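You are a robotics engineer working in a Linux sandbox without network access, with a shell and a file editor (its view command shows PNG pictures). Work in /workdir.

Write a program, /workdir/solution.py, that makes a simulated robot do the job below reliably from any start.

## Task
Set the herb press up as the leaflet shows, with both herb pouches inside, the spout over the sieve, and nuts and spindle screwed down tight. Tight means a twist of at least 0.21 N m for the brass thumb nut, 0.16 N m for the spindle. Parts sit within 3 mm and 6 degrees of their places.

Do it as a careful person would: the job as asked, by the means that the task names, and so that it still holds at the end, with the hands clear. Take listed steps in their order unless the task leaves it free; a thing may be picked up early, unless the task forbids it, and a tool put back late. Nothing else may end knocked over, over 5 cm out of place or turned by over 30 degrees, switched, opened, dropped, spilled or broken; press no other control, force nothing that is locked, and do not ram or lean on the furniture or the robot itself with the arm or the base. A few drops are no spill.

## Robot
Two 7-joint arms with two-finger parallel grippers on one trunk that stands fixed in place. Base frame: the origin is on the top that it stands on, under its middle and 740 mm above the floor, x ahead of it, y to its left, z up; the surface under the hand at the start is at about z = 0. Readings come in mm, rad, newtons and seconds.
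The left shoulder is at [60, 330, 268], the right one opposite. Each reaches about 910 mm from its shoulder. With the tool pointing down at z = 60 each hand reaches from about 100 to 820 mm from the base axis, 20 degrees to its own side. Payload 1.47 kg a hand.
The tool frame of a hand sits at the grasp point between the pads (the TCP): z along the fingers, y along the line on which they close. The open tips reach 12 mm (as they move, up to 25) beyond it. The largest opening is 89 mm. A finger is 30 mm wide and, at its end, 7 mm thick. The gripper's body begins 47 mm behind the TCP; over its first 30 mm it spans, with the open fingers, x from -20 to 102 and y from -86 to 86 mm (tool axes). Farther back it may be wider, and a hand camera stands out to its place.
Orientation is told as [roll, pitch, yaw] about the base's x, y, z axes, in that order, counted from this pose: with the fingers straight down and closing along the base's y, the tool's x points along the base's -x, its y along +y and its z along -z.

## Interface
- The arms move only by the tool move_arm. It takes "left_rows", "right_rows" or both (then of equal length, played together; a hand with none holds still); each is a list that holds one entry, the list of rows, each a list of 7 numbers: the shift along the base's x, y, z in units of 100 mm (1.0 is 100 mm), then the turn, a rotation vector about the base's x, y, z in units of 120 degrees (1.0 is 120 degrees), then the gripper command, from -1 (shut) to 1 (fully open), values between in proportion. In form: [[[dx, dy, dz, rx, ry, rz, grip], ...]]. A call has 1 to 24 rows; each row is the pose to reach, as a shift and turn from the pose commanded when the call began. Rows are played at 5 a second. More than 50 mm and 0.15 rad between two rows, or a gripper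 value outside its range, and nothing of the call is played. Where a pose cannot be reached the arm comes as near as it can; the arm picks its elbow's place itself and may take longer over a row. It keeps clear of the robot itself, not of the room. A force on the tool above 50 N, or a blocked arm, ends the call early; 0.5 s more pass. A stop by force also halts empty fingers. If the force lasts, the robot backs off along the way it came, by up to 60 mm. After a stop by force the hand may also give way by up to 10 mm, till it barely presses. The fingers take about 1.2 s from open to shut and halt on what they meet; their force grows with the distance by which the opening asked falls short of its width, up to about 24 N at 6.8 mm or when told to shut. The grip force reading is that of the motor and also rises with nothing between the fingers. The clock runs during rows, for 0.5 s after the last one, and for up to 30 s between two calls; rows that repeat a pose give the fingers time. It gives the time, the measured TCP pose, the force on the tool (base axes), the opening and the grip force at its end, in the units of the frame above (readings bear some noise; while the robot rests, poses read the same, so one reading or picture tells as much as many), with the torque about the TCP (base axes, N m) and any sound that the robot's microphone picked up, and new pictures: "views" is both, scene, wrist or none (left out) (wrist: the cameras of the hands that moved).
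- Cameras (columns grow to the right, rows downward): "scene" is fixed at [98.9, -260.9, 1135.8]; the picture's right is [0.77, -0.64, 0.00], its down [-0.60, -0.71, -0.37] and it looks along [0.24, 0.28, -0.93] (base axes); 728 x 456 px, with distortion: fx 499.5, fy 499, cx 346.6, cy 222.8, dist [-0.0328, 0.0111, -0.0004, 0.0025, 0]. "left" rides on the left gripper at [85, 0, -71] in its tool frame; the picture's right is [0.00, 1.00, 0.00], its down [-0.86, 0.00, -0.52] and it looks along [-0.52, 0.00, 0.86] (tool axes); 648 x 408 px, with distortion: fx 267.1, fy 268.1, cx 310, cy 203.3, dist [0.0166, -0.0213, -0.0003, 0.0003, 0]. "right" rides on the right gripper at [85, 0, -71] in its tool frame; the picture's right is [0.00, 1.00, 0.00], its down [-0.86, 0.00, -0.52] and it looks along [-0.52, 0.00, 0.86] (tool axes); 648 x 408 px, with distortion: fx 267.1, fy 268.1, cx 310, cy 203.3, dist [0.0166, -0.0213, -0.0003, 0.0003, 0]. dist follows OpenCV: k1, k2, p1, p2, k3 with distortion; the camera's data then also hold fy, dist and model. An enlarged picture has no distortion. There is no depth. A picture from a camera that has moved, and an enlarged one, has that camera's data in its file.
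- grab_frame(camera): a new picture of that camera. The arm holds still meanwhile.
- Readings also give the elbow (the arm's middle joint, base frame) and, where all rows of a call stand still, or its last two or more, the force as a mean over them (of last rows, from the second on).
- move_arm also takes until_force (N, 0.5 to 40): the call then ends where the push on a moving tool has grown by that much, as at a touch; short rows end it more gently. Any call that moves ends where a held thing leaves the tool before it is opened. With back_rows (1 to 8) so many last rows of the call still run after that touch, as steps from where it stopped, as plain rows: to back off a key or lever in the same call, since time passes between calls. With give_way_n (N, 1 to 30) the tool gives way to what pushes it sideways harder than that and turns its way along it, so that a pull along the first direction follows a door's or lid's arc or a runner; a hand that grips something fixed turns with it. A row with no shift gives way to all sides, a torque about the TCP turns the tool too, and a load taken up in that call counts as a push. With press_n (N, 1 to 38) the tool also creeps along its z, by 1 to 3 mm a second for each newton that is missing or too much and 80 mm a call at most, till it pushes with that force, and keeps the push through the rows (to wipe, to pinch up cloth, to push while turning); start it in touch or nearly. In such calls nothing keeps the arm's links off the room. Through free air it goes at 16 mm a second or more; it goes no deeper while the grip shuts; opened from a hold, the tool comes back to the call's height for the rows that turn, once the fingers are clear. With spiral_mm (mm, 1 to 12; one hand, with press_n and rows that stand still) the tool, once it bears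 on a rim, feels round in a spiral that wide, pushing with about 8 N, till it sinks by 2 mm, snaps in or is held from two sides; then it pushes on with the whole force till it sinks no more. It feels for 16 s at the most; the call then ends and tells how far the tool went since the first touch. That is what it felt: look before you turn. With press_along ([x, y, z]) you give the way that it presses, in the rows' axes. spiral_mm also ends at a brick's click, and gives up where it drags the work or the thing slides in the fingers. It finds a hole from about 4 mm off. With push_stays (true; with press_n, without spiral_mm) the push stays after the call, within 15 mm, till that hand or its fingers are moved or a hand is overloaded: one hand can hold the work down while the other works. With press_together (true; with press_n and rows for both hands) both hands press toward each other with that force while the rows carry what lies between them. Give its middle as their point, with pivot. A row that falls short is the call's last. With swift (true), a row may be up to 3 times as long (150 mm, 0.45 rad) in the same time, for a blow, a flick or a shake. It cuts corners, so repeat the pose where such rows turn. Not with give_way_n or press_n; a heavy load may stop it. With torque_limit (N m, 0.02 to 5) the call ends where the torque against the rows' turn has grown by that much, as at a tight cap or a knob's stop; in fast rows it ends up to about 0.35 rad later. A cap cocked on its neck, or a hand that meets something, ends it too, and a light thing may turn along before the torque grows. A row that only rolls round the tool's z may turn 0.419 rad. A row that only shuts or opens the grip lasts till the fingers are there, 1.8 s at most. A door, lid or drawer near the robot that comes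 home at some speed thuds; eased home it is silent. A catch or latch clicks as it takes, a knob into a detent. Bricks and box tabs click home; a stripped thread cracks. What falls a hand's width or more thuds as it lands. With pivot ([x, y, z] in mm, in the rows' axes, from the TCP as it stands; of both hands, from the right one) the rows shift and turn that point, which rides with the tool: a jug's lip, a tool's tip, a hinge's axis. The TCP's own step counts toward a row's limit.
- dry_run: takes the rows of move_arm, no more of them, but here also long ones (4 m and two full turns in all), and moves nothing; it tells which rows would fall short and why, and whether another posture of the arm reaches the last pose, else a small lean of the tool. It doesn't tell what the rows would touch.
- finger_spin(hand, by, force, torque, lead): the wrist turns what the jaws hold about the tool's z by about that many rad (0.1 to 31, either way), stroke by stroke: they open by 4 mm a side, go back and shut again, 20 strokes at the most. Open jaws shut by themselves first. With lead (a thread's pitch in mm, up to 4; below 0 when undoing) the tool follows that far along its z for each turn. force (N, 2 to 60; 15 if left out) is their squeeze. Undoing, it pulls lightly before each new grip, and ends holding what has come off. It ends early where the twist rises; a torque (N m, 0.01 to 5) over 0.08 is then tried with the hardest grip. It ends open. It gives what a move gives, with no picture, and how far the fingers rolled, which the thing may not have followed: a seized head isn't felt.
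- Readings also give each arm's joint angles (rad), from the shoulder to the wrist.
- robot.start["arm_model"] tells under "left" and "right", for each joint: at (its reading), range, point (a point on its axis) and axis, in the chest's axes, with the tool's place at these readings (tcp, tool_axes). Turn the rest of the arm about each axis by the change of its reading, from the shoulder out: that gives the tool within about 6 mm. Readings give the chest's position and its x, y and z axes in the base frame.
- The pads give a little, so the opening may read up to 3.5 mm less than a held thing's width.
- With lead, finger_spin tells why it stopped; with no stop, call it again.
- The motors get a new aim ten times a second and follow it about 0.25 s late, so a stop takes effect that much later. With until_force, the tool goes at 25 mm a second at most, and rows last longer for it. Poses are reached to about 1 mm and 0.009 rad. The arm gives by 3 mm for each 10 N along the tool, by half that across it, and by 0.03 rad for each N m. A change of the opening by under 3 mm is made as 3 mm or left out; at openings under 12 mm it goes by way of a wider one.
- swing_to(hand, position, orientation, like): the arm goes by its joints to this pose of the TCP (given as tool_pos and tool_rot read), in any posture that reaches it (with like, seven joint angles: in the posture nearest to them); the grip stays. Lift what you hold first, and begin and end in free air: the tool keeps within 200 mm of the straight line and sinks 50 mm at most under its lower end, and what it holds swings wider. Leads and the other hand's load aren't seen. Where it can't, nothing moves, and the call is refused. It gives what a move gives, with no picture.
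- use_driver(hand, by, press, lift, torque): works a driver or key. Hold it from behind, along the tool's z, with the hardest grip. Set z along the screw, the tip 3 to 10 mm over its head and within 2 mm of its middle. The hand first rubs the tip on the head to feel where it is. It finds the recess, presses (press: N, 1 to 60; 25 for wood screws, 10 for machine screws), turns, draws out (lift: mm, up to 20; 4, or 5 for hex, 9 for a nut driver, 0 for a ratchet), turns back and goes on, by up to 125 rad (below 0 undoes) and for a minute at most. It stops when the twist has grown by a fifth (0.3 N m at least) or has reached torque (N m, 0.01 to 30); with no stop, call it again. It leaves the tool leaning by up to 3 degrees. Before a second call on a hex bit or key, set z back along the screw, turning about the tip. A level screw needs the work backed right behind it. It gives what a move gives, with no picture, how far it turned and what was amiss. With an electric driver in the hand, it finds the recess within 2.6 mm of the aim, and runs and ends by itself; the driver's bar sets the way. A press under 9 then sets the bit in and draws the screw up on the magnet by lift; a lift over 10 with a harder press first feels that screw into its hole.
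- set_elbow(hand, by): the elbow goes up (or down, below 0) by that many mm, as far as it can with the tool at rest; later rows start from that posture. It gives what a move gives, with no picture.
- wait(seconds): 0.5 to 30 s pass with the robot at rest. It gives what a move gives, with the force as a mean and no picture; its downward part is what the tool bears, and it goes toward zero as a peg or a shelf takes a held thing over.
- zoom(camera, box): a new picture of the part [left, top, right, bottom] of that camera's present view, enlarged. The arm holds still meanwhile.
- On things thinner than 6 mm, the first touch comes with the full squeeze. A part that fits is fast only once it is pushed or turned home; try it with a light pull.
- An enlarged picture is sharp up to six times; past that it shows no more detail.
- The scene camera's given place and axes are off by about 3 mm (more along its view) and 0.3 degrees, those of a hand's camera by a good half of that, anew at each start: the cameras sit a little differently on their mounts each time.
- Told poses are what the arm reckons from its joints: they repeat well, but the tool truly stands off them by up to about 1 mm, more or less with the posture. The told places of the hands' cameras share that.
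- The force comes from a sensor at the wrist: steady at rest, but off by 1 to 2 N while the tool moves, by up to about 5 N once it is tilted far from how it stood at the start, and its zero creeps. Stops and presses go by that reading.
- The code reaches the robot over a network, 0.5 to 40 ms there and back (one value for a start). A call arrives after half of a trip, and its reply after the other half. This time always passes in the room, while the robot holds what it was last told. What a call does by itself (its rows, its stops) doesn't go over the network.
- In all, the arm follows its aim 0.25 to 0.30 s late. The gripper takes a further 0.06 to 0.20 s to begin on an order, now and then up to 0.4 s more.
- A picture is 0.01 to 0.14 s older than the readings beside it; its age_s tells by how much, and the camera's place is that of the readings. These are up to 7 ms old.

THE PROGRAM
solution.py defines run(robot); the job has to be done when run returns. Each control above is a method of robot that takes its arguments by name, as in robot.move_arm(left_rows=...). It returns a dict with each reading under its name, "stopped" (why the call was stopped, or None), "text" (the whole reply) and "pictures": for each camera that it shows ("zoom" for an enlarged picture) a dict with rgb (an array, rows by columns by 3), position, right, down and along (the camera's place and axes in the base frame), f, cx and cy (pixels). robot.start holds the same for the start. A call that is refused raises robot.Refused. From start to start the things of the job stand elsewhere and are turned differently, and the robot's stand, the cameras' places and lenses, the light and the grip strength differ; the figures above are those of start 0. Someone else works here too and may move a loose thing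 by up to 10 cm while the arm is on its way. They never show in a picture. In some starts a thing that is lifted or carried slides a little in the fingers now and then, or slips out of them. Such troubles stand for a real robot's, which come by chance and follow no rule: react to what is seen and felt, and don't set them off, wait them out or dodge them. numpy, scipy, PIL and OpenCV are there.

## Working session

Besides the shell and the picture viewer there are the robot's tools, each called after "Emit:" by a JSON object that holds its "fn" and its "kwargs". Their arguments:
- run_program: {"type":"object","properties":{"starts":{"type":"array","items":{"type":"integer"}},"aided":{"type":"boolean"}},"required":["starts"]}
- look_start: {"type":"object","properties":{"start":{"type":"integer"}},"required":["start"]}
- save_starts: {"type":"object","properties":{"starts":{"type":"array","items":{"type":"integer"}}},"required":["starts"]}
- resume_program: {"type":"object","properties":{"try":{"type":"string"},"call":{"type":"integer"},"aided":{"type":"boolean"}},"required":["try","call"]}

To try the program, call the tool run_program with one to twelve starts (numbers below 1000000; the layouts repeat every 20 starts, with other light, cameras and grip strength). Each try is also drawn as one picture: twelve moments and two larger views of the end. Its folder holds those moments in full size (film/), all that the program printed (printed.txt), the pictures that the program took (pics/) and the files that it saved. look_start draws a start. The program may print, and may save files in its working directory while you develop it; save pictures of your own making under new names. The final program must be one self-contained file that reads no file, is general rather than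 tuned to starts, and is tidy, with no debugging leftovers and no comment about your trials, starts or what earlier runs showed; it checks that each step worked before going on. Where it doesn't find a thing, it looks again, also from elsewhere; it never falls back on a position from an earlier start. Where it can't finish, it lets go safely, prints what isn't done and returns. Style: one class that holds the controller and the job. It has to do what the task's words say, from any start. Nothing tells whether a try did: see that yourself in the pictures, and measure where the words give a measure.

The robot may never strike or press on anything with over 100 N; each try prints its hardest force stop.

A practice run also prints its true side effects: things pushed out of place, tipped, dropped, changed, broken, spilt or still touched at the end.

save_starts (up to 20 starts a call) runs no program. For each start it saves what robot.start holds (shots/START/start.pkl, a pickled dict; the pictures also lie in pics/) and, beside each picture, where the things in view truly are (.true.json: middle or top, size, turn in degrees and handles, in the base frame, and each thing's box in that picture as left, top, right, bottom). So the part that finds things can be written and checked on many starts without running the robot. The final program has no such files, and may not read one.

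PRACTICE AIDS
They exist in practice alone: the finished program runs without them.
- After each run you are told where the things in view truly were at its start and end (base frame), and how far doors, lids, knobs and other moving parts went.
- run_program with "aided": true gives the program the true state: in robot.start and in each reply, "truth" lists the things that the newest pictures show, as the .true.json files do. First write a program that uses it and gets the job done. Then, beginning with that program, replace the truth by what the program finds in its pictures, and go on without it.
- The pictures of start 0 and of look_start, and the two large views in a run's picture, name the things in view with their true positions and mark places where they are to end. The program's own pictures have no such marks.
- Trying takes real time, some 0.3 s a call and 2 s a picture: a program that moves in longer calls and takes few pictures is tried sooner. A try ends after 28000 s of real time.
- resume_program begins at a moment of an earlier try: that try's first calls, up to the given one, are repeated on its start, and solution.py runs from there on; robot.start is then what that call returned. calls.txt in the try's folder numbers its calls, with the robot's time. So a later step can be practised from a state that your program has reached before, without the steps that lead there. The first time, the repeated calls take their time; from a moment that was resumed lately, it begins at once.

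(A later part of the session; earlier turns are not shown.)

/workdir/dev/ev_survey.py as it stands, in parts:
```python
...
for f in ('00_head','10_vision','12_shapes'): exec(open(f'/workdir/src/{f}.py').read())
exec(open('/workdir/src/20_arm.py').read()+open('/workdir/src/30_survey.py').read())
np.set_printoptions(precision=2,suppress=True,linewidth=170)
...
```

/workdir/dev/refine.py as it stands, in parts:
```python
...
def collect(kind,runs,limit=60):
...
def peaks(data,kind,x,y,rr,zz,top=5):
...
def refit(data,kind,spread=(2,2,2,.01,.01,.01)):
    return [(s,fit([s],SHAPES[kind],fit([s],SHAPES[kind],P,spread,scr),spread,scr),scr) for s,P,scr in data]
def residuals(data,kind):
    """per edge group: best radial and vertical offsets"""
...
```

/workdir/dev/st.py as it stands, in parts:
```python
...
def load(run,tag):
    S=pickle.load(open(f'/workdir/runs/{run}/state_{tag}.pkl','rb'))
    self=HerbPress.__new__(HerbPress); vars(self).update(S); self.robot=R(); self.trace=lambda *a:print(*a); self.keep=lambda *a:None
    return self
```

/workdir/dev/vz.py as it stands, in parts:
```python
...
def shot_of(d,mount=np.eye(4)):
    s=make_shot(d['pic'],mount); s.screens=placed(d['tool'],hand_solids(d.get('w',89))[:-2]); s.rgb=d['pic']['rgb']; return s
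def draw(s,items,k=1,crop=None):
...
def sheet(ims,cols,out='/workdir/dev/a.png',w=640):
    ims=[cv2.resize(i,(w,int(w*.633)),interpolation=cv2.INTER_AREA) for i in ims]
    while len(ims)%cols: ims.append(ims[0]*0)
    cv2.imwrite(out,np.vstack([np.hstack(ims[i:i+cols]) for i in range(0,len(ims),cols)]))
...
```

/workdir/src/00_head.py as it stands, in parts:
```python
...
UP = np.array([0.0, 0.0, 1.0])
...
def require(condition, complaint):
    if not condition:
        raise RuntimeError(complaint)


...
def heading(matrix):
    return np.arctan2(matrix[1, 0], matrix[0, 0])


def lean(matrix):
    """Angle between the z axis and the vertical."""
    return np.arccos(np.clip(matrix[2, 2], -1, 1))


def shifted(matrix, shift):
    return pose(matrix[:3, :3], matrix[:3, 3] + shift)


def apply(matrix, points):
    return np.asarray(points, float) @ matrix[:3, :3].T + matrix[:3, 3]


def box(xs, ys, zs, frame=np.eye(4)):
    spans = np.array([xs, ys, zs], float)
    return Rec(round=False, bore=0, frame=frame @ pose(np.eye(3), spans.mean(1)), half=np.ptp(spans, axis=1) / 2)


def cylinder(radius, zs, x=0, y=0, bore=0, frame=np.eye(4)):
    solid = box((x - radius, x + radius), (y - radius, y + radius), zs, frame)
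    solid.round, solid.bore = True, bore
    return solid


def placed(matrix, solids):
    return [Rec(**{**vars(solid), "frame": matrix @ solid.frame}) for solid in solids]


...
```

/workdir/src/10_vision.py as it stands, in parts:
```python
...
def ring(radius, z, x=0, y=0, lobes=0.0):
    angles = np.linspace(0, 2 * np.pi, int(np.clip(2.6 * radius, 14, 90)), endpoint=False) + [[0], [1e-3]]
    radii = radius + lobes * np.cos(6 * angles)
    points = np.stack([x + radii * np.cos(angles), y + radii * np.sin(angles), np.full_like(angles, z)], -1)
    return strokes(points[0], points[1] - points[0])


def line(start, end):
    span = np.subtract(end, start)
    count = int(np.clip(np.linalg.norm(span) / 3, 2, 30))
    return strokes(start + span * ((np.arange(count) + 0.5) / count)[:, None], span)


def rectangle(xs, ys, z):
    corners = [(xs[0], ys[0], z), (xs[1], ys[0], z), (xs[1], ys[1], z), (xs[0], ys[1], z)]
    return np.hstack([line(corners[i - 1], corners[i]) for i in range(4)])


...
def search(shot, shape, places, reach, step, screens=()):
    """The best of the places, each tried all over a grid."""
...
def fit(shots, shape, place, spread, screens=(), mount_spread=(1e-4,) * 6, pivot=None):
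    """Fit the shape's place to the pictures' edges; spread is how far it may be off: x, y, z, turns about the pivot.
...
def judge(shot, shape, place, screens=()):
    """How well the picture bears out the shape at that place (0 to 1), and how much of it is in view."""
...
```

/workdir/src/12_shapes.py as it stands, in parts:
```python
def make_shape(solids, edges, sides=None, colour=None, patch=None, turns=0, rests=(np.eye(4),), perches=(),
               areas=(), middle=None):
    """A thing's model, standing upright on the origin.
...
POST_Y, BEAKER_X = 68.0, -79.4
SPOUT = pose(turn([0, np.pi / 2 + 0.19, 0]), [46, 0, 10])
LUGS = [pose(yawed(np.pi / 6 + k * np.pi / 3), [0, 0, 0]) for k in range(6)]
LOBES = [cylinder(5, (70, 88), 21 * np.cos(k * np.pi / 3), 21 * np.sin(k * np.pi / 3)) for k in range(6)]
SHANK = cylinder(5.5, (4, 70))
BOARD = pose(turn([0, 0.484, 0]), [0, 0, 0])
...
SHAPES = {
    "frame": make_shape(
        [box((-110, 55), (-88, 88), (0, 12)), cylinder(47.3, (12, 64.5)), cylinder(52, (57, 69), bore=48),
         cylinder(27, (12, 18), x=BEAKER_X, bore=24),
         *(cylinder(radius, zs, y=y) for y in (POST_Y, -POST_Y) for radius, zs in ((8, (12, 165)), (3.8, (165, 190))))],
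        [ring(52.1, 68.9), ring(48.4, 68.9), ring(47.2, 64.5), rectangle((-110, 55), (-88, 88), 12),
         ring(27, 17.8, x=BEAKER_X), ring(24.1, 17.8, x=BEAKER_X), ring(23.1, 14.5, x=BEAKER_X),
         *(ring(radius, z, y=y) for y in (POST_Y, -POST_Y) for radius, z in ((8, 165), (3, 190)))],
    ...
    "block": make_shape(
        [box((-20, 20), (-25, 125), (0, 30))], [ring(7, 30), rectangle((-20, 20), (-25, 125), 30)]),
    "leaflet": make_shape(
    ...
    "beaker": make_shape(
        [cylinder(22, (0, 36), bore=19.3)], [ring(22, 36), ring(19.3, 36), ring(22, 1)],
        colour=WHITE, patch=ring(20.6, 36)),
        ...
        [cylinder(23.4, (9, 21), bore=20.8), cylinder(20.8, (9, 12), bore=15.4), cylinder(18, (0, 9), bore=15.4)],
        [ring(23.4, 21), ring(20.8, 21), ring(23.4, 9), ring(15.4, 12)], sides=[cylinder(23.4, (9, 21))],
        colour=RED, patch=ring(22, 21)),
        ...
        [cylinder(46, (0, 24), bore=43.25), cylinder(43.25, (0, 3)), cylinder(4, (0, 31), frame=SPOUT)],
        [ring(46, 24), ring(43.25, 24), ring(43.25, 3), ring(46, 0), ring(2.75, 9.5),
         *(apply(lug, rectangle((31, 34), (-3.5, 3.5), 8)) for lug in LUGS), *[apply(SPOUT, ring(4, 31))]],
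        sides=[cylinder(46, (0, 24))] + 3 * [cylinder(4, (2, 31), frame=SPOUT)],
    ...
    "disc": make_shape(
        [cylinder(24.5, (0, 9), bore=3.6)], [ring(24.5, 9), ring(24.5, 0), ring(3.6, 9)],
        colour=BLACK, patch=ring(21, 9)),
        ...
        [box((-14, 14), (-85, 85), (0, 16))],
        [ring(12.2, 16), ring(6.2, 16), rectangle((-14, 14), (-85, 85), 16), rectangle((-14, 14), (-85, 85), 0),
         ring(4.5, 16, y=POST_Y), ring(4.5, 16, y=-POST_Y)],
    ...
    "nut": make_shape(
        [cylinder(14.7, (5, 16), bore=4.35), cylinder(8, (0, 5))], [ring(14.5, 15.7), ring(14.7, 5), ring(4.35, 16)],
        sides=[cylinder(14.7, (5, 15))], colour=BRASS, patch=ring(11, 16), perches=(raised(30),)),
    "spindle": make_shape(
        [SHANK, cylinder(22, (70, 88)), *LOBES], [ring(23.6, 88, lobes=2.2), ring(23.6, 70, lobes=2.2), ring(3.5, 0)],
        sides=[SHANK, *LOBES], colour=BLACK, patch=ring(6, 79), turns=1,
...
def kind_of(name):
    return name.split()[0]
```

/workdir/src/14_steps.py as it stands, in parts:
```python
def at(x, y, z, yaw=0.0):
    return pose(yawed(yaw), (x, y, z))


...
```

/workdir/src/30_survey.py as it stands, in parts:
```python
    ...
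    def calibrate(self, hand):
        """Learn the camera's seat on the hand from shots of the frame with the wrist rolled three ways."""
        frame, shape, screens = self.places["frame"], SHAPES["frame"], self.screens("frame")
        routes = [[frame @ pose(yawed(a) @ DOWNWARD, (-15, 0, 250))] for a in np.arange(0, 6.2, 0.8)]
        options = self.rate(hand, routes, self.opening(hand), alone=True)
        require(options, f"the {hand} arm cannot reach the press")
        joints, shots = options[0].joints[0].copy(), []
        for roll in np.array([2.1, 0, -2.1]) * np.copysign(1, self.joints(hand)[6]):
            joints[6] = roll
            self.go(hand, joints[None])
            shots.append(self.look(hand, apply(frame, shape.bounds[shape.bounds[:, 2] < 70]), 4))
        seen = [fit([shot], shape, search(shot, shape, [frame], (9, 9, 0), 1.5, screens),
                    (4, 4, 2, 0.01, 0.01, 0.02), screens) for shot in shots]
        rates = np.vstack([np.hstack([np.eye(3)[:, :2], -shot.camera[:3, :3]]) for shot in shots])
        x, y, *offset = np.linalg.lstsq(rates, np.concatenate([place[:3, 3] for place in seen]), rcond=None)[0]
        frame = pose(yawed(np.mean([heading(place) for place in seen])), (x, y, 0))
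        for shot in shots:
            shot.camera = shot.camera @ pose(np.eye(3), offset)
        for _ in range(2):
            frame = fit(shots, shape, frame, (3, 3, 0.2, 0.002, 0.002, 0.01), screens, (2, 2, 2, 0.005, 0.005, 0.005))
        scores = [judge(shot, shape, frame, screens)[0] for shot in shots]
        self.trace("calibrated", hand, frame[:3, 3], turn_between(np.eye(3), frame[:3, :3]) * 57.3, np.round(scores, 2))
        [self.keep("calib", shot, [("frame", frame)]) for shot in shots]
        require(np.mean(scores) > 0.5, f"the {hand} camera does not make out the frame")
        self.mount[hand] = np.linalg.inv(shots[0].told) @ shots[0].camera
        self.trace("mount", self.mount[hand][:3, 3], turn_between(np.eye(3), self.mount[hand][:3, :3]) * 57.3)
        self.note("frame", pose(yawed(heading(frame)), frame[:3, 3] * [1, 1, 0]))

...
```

View /workdir/dev/a.png

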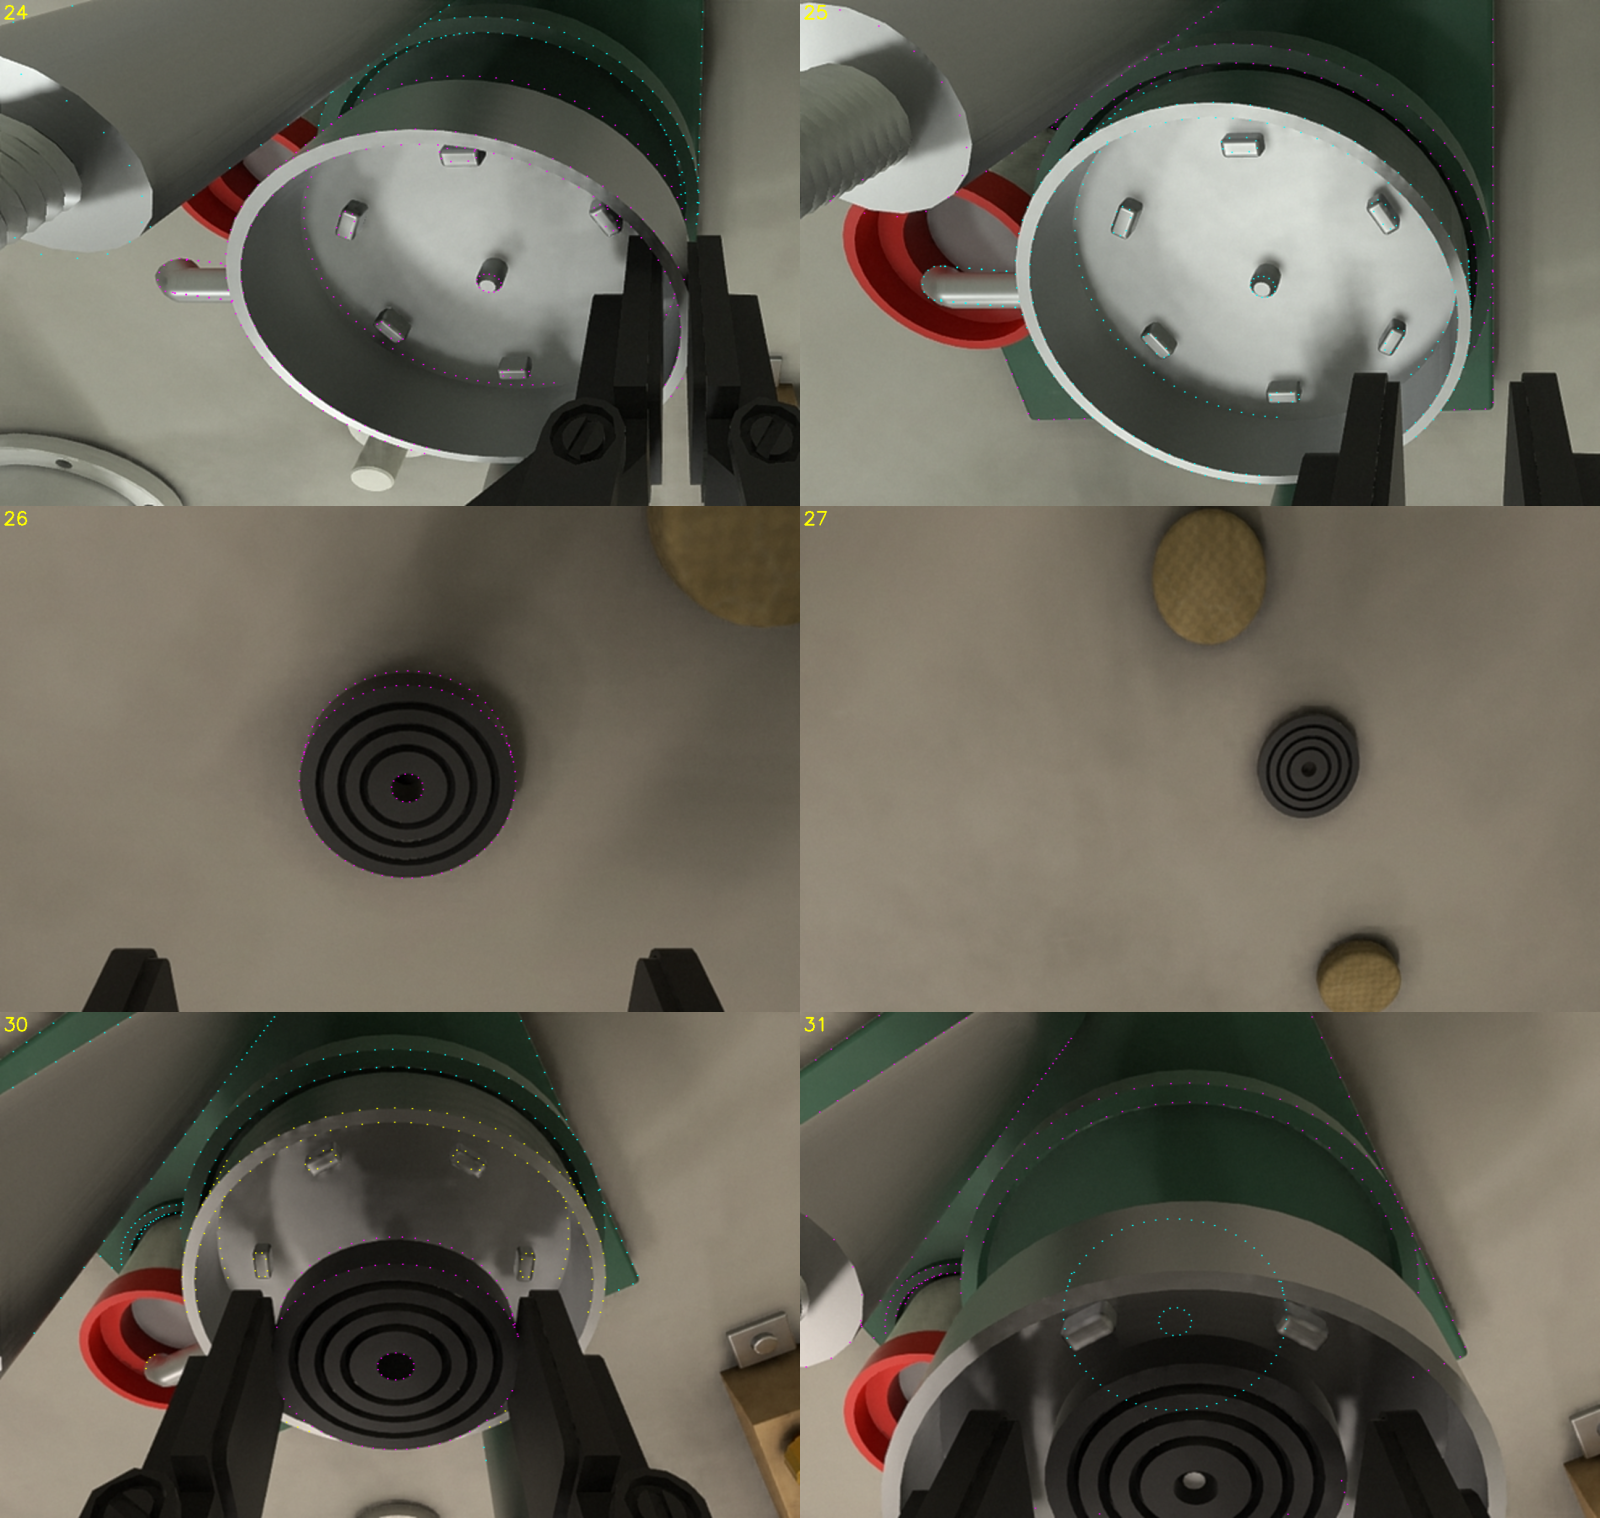

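```bash
cd /workdir && cat > dev/an9.py <<'EOF'
exec(open('/workdir/dev/refine.py').read().split("if __name__")[0])
for kind in ('beaker','sieve','pan','disc','crossbar','nut','frame'):
    data=[d for d in collect(kind,['010_start6','010_start12','010_start14','009_*'],30)]
    data=[d for d in refit(data,kind) if judge(d[0],SHAPES[kind],d[1],d[2])[0]>.45]
    print(kind,len(data),np.round([judge(s,SHAPES[kind],P,scr)[0] for s,P,scr in data],2)); residuals(data,kind)
    if kind=='disc': peaks(data,'disc',0,0,(2,26),(6,10),12)
    if kind=='pan': peaks(data,'pan',0,0,(1,4),(7,13),3); peaks(data,'pan',0,0,(41,48),(20,27),4)
    if kind=='nut': peaks(data,'nut',0,0,(3,16),(12,18),6)
EOF
python dev/an9.py 2>&1 | cut -c1-170
```

```text
beaker 20 [0.71 0.83 0.81 0.81 0.81 0.87 0.85 0.8  0.9  0.9  0.86 0.81 0.85 0.9  0.82 0.81 0.79 0.71 0.85 0.9 ]
beaker edge 0 centre [-0.  0. 36.] r 22.0: dr,dz,dx,dy [-0.01 -0.01  0.01 -0.  ] found 0.95 rms 0.14
beaker edge 1 centre [ 0. -0. 36.] r 19.3: dr,dz,dx,dy [ 0.01 -0.02 -0.01 -0.  ] found 0.98 rms 0.21
beaker edge 2 centre [-0.  0.  1.] r 22.0: dr,dz,dx,dy [ 0.11  0.73 -0.06 -0.02] found 1.0 rms 0.24
sieve 8 [0.75 0.87 0.73 0.77 0.79 0.82 0.77 0.81]
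sieve edge 0 centre [-0. -0. 21.] r 23.4: dr,dz,dx,dy [ 0.01 -0.04  0.03  0.01] found 0.97 rms 0.19
sieve edge 1 centre [-0.  0. 21.] r 20.8: dr,dz,dx,dy [ 0.01  0.02 -0.   -0.01] found 0.98 rms 0.17
sieve edge 2 centre [-0. -0.  9.] r 23.4: dr,dz,dx,dy [0.11 0.84 0.13 0.01] found 1.0 rms 0.3
sieve edge 3 centre [-0.  0. 12.] r 15.4: dr,dz,dx,dy [ 0.01  0.   -0.01 -0.02] found 0.99 rms 0.26
pan 9 [0.68 0.66 0.52 0.61 0.55 0.77 0.7  0.66 0.6 ]
pan edge 0 centre [-0.  0. 24.] r 46.0: dr,dz,dx,dy [-0.05  0.01  0.    0.01] found 0.98 rms 0.14
pan edge 1 centre [ 0. -0. 24.] r 43.2: dr,dz,dx,dy [ 0.06 -0.04 -0.   -0.01] found 0.93 rms 0.13
pan edge 2 centre [ 0. -0.  3.] r 43.2: dr,dz,dx,dy [ 0.21  0.63 -0.   -0.02] found 0.78 rms 0.45
pan edge 3 centre [-0.  0.  0.] r 46.0: dr,dz,dx,dy [-0.19  0.24  0.04 -0.1 ] found 0.89 rms 0.82
pan edge 4 centre [-0.   0.   9.5] r 2.8: dr,dz,dx,dy [ 0.17 -0.26  0.01 -0.01] found 0.84 rms 0.44
pan edge 5 centre [28.15 16.25  8.  ] r 2.9: dr,dz,dx,dy [ 0.14  0.03  0.05 -0.05] found 0.98 rms 0.47
pan edge 6 centre [ 0.  32.5  8. ] r 2.9: dr,dz,dx,dy [ 0.23  0.34 -0.18 -0.12] found 0.97 rms 0.5
pan edge 7 centre [-28.15  16.25   8.  ] r 2.9: dr,dz,dx,dy [ 0.14  0.2  -0.01 -0.31] found 0.91 rms 0.75
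pan edge 8 centre [-28.15 -16.25   8.  ] r 2.9: dr,dz,dx,dy [-0.08  0.39  0.06 -0.16] found 0.92 rms 0.69
pan edge 9 centre [ -0.  -32.5   8. ] r 2.9: dr,dz,dx,dy [ 0.2  -0.1   0.19  0.16] found 0.97 rms 0.66
pan edge 10 centre [ 28.15 -16.25   8.  ] r 2.9: dr,dz,dx,dy [ 0.17  0.06 -0.03  0.24] found 0.99 rms 0.39
pan edge 11 centre [76.44  0.    4.15] r 4.0: dr,dz,dx,dy [ 0.17  0.1  -0.01 -0.  ] found 0.9 rms 0.6
pan (0, 0) power,r,z: [(32.5, 1.7, 10.2), (27.2, 3.3, 8.6), (24.5, 1.0, 8.2)]
pan (0, 0) power,r,z: [(33.7, 45.9, 24.0), (32.0, 43.4, 24.0), (7.2, 41.0, 20.2), (6.7, 47.9, 24.6)]
disc 4 [0.77 0.67 0.84 0.83]
disc edge 0 centre [ 0. -0.  9.] r 24.5: dr,dz,dx,dy [ 0.01 -0.01 -0.02  0.02] found 0.98 rms 0.09
disc edge 1 centre [ 0. -0.  0.] r 24.5: dr,dz,dx,dy [0.05 1.   0.07 0.04] found 0.98 rms 0.2
disc edge 2 centre [-0.  0.  9.] r 3.6: dr,dz,dx,dy [ 0.01  0.07 -0.02 -0.01] found 1.0 rms 0.07
disc (0, 0) power,r,z: [(40.0, 21.1, 9.2), (40.0, 21.0, 9.2), (40.0, 21.0, 9.0), (40.0, 20.9, 9.2), (40.0, 20.9, 9.0), (40.0, 20.9, 8.8), (40.0, 20.8, 9.2), (40.0, 20.8, 
crossbar 8 [0.84 0.81 0.83 0.83 0.9  0.89 0.85 0.83]
crossbar edge 0 centre [ 0.  0. 16.] r 12.2: dr,dz,dx,dy [-0.08  0.13 -0.02 -0.02] found 1.0 rms 0.07
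crossbar edge 1 centre [-0.  0. 16.] r 6.2: dr,dz,dx,dy [ 0.19  0.09  0.01 -0.02] found 0.97 rms 0.09
crossbar edge 2 centre [-0. -0. 16.] r 55.0: dr,dz,dx,dy [-0.03 -0.13 -0.01 -0.09] found 1.0 rms 0.24
crossbar edge 3 centre [-0. -0.  0.] r 55.0: dr,dz,dx,dy [-0.03  0.01  0.01  0.  ] found 0.99 rms 0.09
crossbar edge 4 centre [-0. 68. 16.] r 4.5: dr,dz,dx,dy [ 0.09 -0.11 -0.03  0.11] found 1.0 rms 0.27
crossbar edge 5 centre [ -0. -68.  16.] r 4.5: dr,dz,dx,dy [ 0.24 -0.22 -0.05 -0.26] found 1.0 rms 0.35
nut 9 [0.7  0.74 0.69 0.87 0.54 0.51 0.6  0.67 0.75]
nut edge 0 centre [-0.   0.  15.7] r 14.5: dr,dz,dx,dy [-0.12  0.17 -0.01  0.  ] found 0.93 rms 0.73
nut edge 1 centre [-0.  0.  5.] r 14.7: dr,dz,dx,dy [ 0.1   0.21 -0.02  0.01] found 0.97 rms 0.49
nut edge 2 centre [-0.  0. 16.] r 4.4: dr,dz,dx,dy [ 0.   -0.03 -0.02 -0.01] found 0.96 rms 0.22
nut (0, 0) power,r,z: [(38.3, 4.3, 16.2), (36.0, 15.0, 14.8), (34.2, 14.2, 16.0), (4.7, 9.7, 14.6), (4.7, 9.2, 17.8), (4.7, 8.4, 17.0)]
frame 30 [0.83 0.83 0.79 0.81 0.88 0.79 0.82 0.88 0.84 0.76 0.81 0.83 0.88 0.81 0.77 0.85 0.86 0.85 0.81 0.83 0.72 0.88 0.75 0.89 0.79 0.81 0.82 0.84 0.77 0.87]
frame edge 0 centre [-0.   0.  68.9] r 52.1: dr,dz,dx,dy [-0.05 -0.05 -0.03  0.03] found 0.92 rms 0.22
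frame edge 1 centre [ 0.   0.  68.9] r 48.4: dr,dz,dx,dy [ 0.02 -0.09 -0.03  0.02] found 1.0 rms 0.12
frame edge 2 centre [-0.   0.  64.5] r 47.2: dr,dz,dx,dy [-0.06  0.46 -0.05 -0.03] found 0.98 rms 0.21
frame edge 3 centre [-27.5   0.   12. ] r 97.9: dr,dz,dx,dy [ 0.12 -0.03 -0.14 -0.01] found 0.99 rms 0.21
frame edge 4 centre [-79.4  -0.   17.8] r 27.0: dr,dz,dx,dy [-0.01 -0.06  0.08  0.01] found 0.98 rms 0.17
frame edge 5 centre [-79.4  -0.   17.8] r 24.1: dr,dz,dx,dy [ 0.02 -0.38  0.17  0.02] found 1.0 rms 0.15
frame edge 6 centre [-79.4  -0.   14.5] r 23.1: dr,dz,dx,dy [ 0.01 -0.51  0.14 -0.03] found 1.0 rms 0.18
frame edge 7 centre [ -0.  68. 165.] r 8.0: dr,dz,dx,dy [ 0.   -0.06 -0.03 -0.03] found 0.94 rms 0.14
frame edge 8 centre [ -0.  68. 190.] r 3.0: dr,dz,dx,dy [-0.03 -0.13 -0.01 -0.04] found 0.96 rms 0.17
frame edge 9 centre [ -0. -68. 165.] r 8.0: dr,dz,dx,dy [ 0.03 -0.07  0.03  0.04] found 0.98 rms 0.17
frame edge 10 centre [ -0. -68. 190.] r 3.0: dr,dz,dx,dy [-0.02  0.06  0.04  0.01] found 0.99 rms 0.13
```

```bash
cd /workdir && cat > dev/an10.py <<'EOF'
exec(open('/workdir/dev/refine.py').read().split("if __name__")[0])
K=pickle.load(open('/workdir/runs/010_start12/kept.pkl','rb'))
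def blockshape():
    corners=[(x,y) for x in (-20,20) for y in (-25,125)]
    return make_shape([box((-20, 20), (-25, 125), (0, 30))], [ring(7, 30), rectangle((-20, 20), (-25, 125), 30),rectangle((-20, 20), (-25, 125), 0),ring(3.5,40,y=55),ring(3.5,40,y=105),np.hstack([line((x,y,0),(x,y,30)) for x,y in corners])])
SHAPES['block']=blockshape()
data=[]
for i in (18,19,22,23,26,27):
    d=K[i]; s=shot_of(d,d['mount']); scr=[x for m,Q in {**d['places'],'spindle':at(486.2,-349.8,4)}.items() if m not in('block',) for x in placed(Q,SHAPES[kind_of(m)].solids)]
    P=fit([s],SHAPES['block'],at(486.2,-349.8,0),(2,2,.3,.002,.002,.02),scr); print(i,P[:3,3],round(heading(P),3),judge(s,SHAPES['block'],P,scr)); data.append((s,P,scr))
residuals(data,'block'); peaks(data[2:],'block',0,55,(2,6),(34,48),3); peaks(data[4:],'block',0,105,(2,6),(34,48),3)
sheet([draw(s,[(SHAPES['block'],P,scr)],2) for s,P,scr in data[2:]],2,w=700)
EOF
python dev/an10.py 2>&1 | cut -c1-170
```

```text
<string>:108: RuntimeWarning: Mean of empty slice.
numpy/_core/_methods.py:144: RuntimeWarning: invalid value encountered in s
  ret = ret.dtype.type(ret / rcount)
18 [ 486.09 -350.11   -0.05] -0.002 (0.7758528038434884, np.float64(0.29577464788732394))
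19 [ 486.12 -350.24   -0.02] -0.0 (0.6811918143345457, np.float64(0.2318840579710145))
22 [ 486.18 -349.44   -0.1 ] -0.001 (0.7574310025822739, np.float64(0.5207100591715976))
23 [ 486.39 -348.99   -0.06] -0.0 (0.5532425960417819, np.float64(0.4491017964071856))
26 [ 486.51 -349.45   -0.04] -0.0 (0.6837575376629302, np.float64(0.8536585365853658))
27 [ 486.39 -349.38   -0.05] 0.0 (0.7541534636399463, np.float64(0.7073170731707317))
block edge 0 centre [-0.  0. 30.] r 7.0: dr,dz,dx,dy [ 0.01 -0.28 -0.09 -0.18] found 1.0 rms 0.49
block edge 1 centre [ 0. 50. 30.] r 53.8: dr,dz,dx,dy [-0.06 -0.6  -0.09  0.07] found 1.0 rms 0.35
block edge 2 centre [ 0. 50.  0.] r 53.8: dr,dz,dx,dy [-0.05  0.07  0.08  0.12] found 1.0 rms 0.38
block edge 3 centre [-0. 55. 40.] r 3.5: dr,dz,dx,dy [ 0.19  0.22  0.23 -0.13] found 0.61 rms 1.13
block edge 4 centre [ -0. 105.  40.] r 3.5: dr,dz,dx,dy [-0.25  0.4   0.17  0.39] found 0.71 rms 0.49
block edge 5 centre [ 0. 50. 15.] r 78.1: dr,dz,dx,dy [ 0.    0.   -0.07  0.  ] found 1.0 rms 0.23
block (0, 55) power,r,z: [(23.8, 3.1, 36.4), (21.5, 4.0, 47.0), (9.2, 5.7, 34.0)]
block (0, 105) power,r,z: [(22.6, 2.9, 36.6), (19.6, 3.6, 37.2), (18.0, 3.8, 34.0)]
```

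View /workdir/dev/a.png

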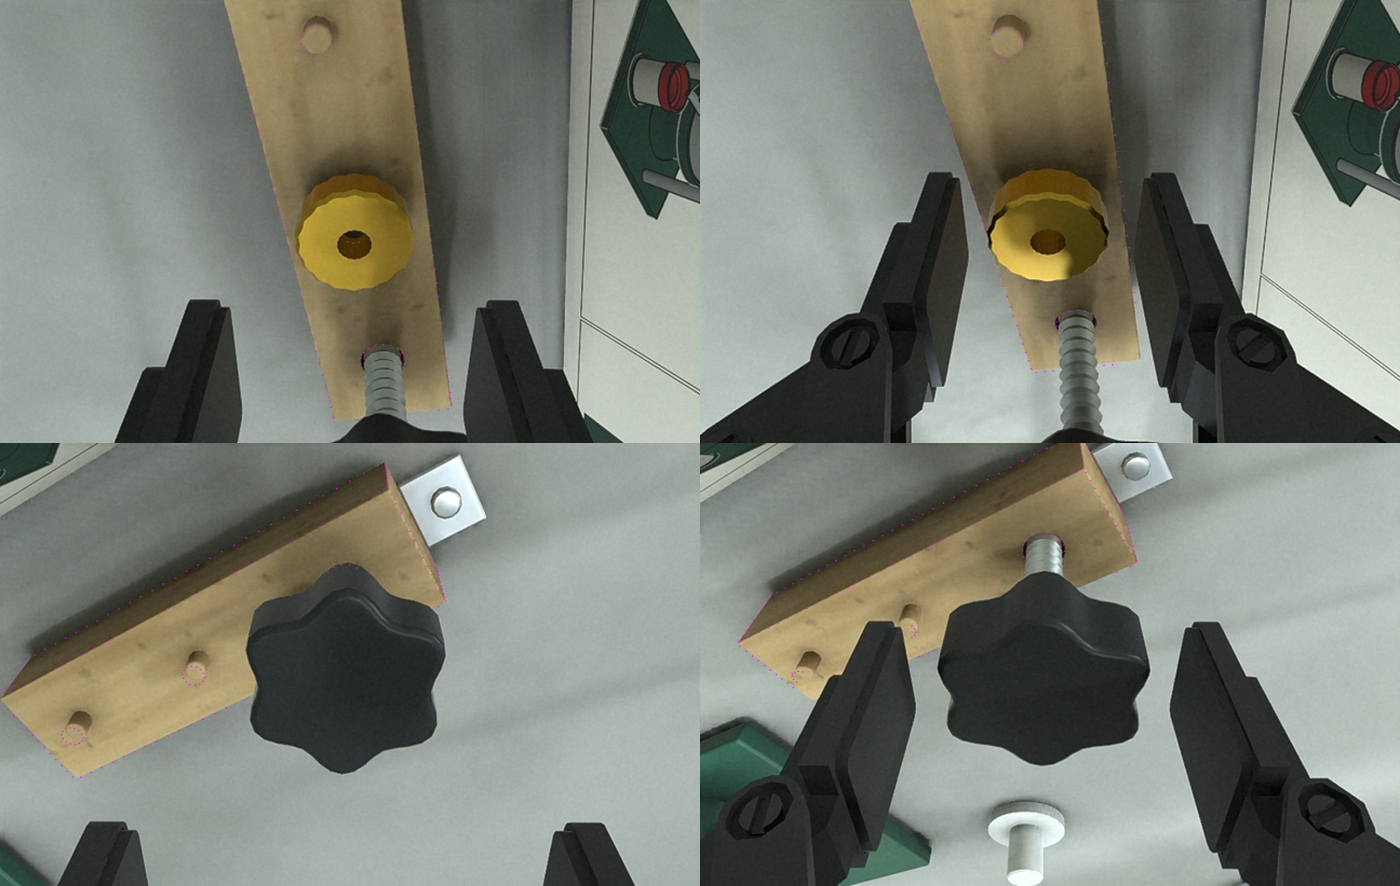

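```bash
cd /workdir && cat > dev/an11.py <<'EOF'
exec(open('/workdir/dev/vz.py').read())
for run,ids in (('010_start12',(14,15,16,18,19,20,22,23,24)),('010_start6',(14,15,16,18,19,20)),('010_start14',(14,15,16,18,19,20))):
    K=pickle.load(open(f'/workdir/runs/{run}/kept.pkl','rb'))
    for i in ids:
        d=K[i]; s=shot_of(d,d['mount'])
        if not d['items']: continue
        n,P=d['items'][0]; sh=SHAPES[kind_of(n)]
        Q=fit([s],sh,P,(3,3,3,.003,.003,.03 if sh.turns else 1e-4))
        print(run,i,n,'tool',d['tool'][:3,3],'in tool',(np.linalg.inv(d['tool'])@P)[:3,3],'loose',(np.linalg.inv(d['tool'])@Q)[:3,3],'world',Q[:3,3],'age',d['pic'].get('age_s'))
EOF
python dev/an11.py 2>&1 | cut -c1-190
```

```text
010_start12 14 crossbar tool [ 349.62 -316.1   107.26] in tool [  0.34   0.55 107.56] loose [  0.22   0.61 108.28] world [ 349.93 -316.19   -1.03] age 0.046
010_start12 15 crossbar tool [ 350.72 -316.02   26.57] in tool [-0.5   0.18 26.85] loose [-0.5   0.18 26.86] world [ 350.28 -316.23   -0.29] age 0.055
010_start12 16 crossbar tool [441.04 -60.32 241.41] in tool [-0.63 -0.29 27.01] loose [-0.62 -0.3  27.  ] world [441.43 -59.63 214.42] age 0.052
010_start12 18 nut 1 tool [ 485.04 -245.91  109.24] in tool [-0.63 -1.31 79.29] loose [-1.02 -1.37 79.92] world [ 486.23 -244.34   29.33] age 0.035
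010_start12 19 nut 1 tool [ 486.06 -245.22   59.13] in tool [ 0.07 -0.35 29.23] loose [-1.41 -0.29 30.67] world [ 486.11 -243.66   28.46] age 0.031
010_start12 20 nut 1 tool [ 396.26 -128.43  243.54] in tool [-0.39 -0.15 29.67] loose [-0.78 -0.16 30.09] world [ 396.62 -127.65  213.45] age 0.032
010_start12 22 nut 2 tool [ 485.8  -294.68  109.78] in tool [ 0.02  0.67 79.84] loose [-0.5   0.73 80.61] world [ 486.53 -295.2    29.17] age 0.031
010_start12 23 nut 2 tool [ 487.27 -294.19   59.09] in tool [-0.34 -0.58 29.17] loose [-2.03 -1.02 30.92] world [ 485.94 -295.97   28.17] age 0.027
010_start12 24 nut 2 tool [397.36   8.92 243.32] in tool [-0.85 -0.23 29.96] loose [-1.32 -0.28 30.5 ] world [396.07   9.36 212.82] age 0.045
010_start6 14 beaker tool [343.48 281.77 120.67] in tool [  2.34   0.76 120.87] loose [  2.2    0.77 121.16] world [345.3  281.15  -0.5 ] age 0.023
010_start6 15 beaker tool [344.07 281.55  40.08] in tool [ 1.33  0.39 40.64] loose [ 1.1   0.4  40.87] world [345.04 281.19  -0.8 ] age 0.045
010_start6 16 beaker tool [315.93 -60.6   82.42] in tool [ 0.97  0.17 40.87] loose [ 0.91  0.18 40.92] world [314.98 -60.38  41.5 ] age 0.02
010_start6 18 sieve tool [205.47  30.23 113.45] in tool [ -0.72   0.61 113.78] loose [ -1.04   0.6  114.4 ] world [206.68  30.34  -0.95] age 0.018
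010_start6 19 sieve tool [206.15  30.85  33.12] in tool [-0.56 -0.71 33.84] loose [-0.92 -0.71 34.18] world [206.77  29.85  -1.06] age 0.017
010_start6 20 sieve tool [316.12 -59.54 108.34] in tool [-1.01  0.3  34.16] loose [-0.95  0.31 34.11] world [317.12 -59.17  74.24] age 0.026
010_start14 14 beaker tool [256.75 229.99 120.25] in tool [ -1.3    1.27 120.5 ] loose [ -1.46   1.27 120.8 ] world [255.13 229.78  -0.55] age 0.037
010_start14 15 beaker tool [255.87 230.02  40.56] in tool [-0.6   0.75 41.02] loose [-0.72  0.76 41.14] world [254.93 229.85  -0.58] age 0.03
010_start14 16 beaker tool [316.99 -60.39  82.77] in tool [-0.58  0.35 41.19] loose [-0.58  0.35 41.19] world [317.51 -60.03  41.58] age 0.018
010_start14 18 sieve tool [165.52 -18.53 113.78] in tool [  0.66   1.71 113.83] loose [  0.63   1.72 113.88] world [164.36 -17.75  -0.11] age 0.025
010_start14 19 sieve tool [165.39 -18.02  33.16] in tool [ 0.54  1.23 33.4 ] loose [ 0.46  1.23 33.48] world [164.37 -17.4   -0.32] age 0.027
010_start14 20 sieve tool [317.59 -60.18 107.65] in tool [ 0.58  0.4  33.52] loose [ 0.53  0.39 33.56] world [316.96 -59.82  74.09] age 0.03
```

```bash
cd /workdir && cp -r src /tmp/src_010 && python - <<'EOF'
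import re
def sub(path, old, new, count=1):
    s=open(path).read(); assert old in s, (path, old); open(path,'w').write(s.replace(old,new,count))
P='src/12_shapes.py'
sub(P,'''        [box((-20, 20), (-25, 125), (0, 30))], [ring(7, 30), rectangle((-20, 20), (-25, 125), 30)]),''',
'''        [box((-20, 20), (-25, 125), (0, 30))],
        [ring(7, 30), *(rectangle((-20, 20), (-25, 125), z) for z in (0, 29.5)),
         *(line((x, y, 0), (x, y, 30)) for x in (-20, 20) for y in (-25, 125))]),''')
sub(P,'ring(22, 1)]','ring(22, 1.5)]')
sub(P,'ring(23.4, 9), ring','ring(23.4, 9.6), ring')
sub(P,'''[ring(46, 24), ring(43.25, 24), ring(43.25, 3), ring(46, 0), ring(2.75, 9.5),
         *(apply(lug, rectangle((31, 34), (-3.5, 3.5), 8)) for lug in LUGS), *[apply(SPOUT, ring(4, 31))]],''',
'''[ring(45.95, 24), ring(43.3, 24), ring(46, 0.5), ring(2.9, 9.3), apply(SPOUT, ring(4, 31)),
         *(apply(lug, rectangle((31, 34), (-3.5, 3.5), 8.2)) for lug in LUGS)],''')
sub(P,'ring(24.5, 0), ring(3.6','ring(24.5, 0.9), ring(3.6')
sub(P,'[ring(12.2, 16), ring(6.2, 16)','[ring(12.1, 16), ring(6.35, 16)')
sub(P,'[ring(14.5, 15.7), ring(14.7, 5), ring(4.35, 16)]','[ring(14.35, 15.8), ring(14.7, 5.2), ring(4.35, 16)]')
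sub(P,'ring(47.2, 64.5)','ring(47.2, 64.9)')
sub(P,'ring(24.1, 17.8, x=BEAKER_X), ring(23.1, 14.5, x=BEAKER_X)','ring(24.1, 17.6, x=BEAKER_X), ring(23.1, 14.1, x=BEAKER_X)')
sub(P,'[ring(23.6, 88, lobes=2.2), ring(23.6, 70, lobes=2.2), ring(3.5, 0)]','[ring(23.4, 86.5, lobes=2.2), ring(23.6, 71.5, lobes=2.2), ring(5, 1)]')
sub(P,'''LOBES = [cylinder(5, (70, 88), 21 * np.cos(k * np.pi / 3), 21 * np.sin(k * np.pi / 3)) for k in range(6)]
SHANK = cylinder(5.5, (4, 70))''','''LOBES = [cylinder(5, (71.5, 86.5), 20.8 * np.cos(k * np.pi / 3), 20.8 * np.sin(k * np.pi / 3)) for k in range(6)]
SHANK = cylinder(5.5, (2, 71.5))''')
sub(P,'[SHANK, cylinder(22, (70, 88)), *LOBES]','[SHANK, cylinder(21.3, (71.5, 86.5)), *LOBES]')
P='src/30_survey.py'
sub(P,'''        seen = [fit([shot], shape, search(shot, shape, [frame], (9, 9, 0), 1.5, screens),
                    (4, 4, 2, 0.01, 0.01, 0.02), screens) for shot in shots]''','''        guesses = [shifted(frame, z * UP) for z in np.arange(-9, 10, 1.5)]
        seen = [fit([shot], shape, search(shot, shape, guesses, (12, 12, 0), 1.5, screens),
                    (3, 3, 3, 0.01, 0.01, 0.02), screens) for shot in shots]''')
sub(P,'require(np.mean(scores) > 0.5,','require(np.mean(scores) > 0.6,')
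EOF
cat > dev/an12.py <<'EOF'
exec(open('/workdir/dev/refine.py').read().split("if __name__")[0])
K=pickle.load(open('/workdir/runs/010_start12/kept.pkl','rb')); sh=SHAPES['spindle']; data=[]
blk=placed(at(486.3,-349.6,0),SHAPES['block'].solids)
for i in (26,27,28):
    d=K[i]; s=shot_of(d,d['mount'])
    P=at(486.3,-349.6,4,heading(K[27]['items'][0][1])) if i<28 else d['tool']@np.linalg.inv(K[27]['tool'])@P
    for _ in range(2): P=fit([s],sh,P,(1,1,1,.01,.01,.1),blk)
    print(P[:3,3],lean(P),judge(s,sh,P,blk),judge(s,Rec(**{**vars(sh),'areas':()}),P,blk)); data.append((s,P,blk))
residuals(data,'spindle')
sheet([draw(s,[(sh,P,scr)],2,1) for s,P,scr in data[1:]],2,w=800)
EOF
python dev/an12.py
```

```text
[ 486.18 -349.35    3.44] 0.002424362052037767 (0.845291828531277, np.float64(0.8778625954198473)) (0.7933102823822235, np.float64(0.8778625954198473))
[ 485.97 -349.79    4.03] 0.004143394900611308 (0.7982914841081371, np.float64(0.8428571428571429)) (0.7166869394610531, np.float64(0.8428571428571429))
[401.75 -58.31 204.93] 0.07222828811314244 (0.6688922569861372, np.float64(0.7785714285714286)) (0.6027613968927312, np.float64(0.7785714285714286))
spindle edge 0 centre [-0.  -0.  86.5] r 23.4: dr,dz,dx,dy [-0.06  0.13  0.14 -0.14] found 0.96 rms 0.47
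spindle edge 1 centre [-0.  -0.  71.5] r 23.6: dr,dz,dx,dy [ 0.06 -0.5  -0.28  0.45] found 1.0 rms 0.38
spindle edge 2 centre [0. 0. 1.] r 5.0: dr,dz,dx,dy [0.38 0.15 0.13 0.36] found 1.0 rms 0.18
```

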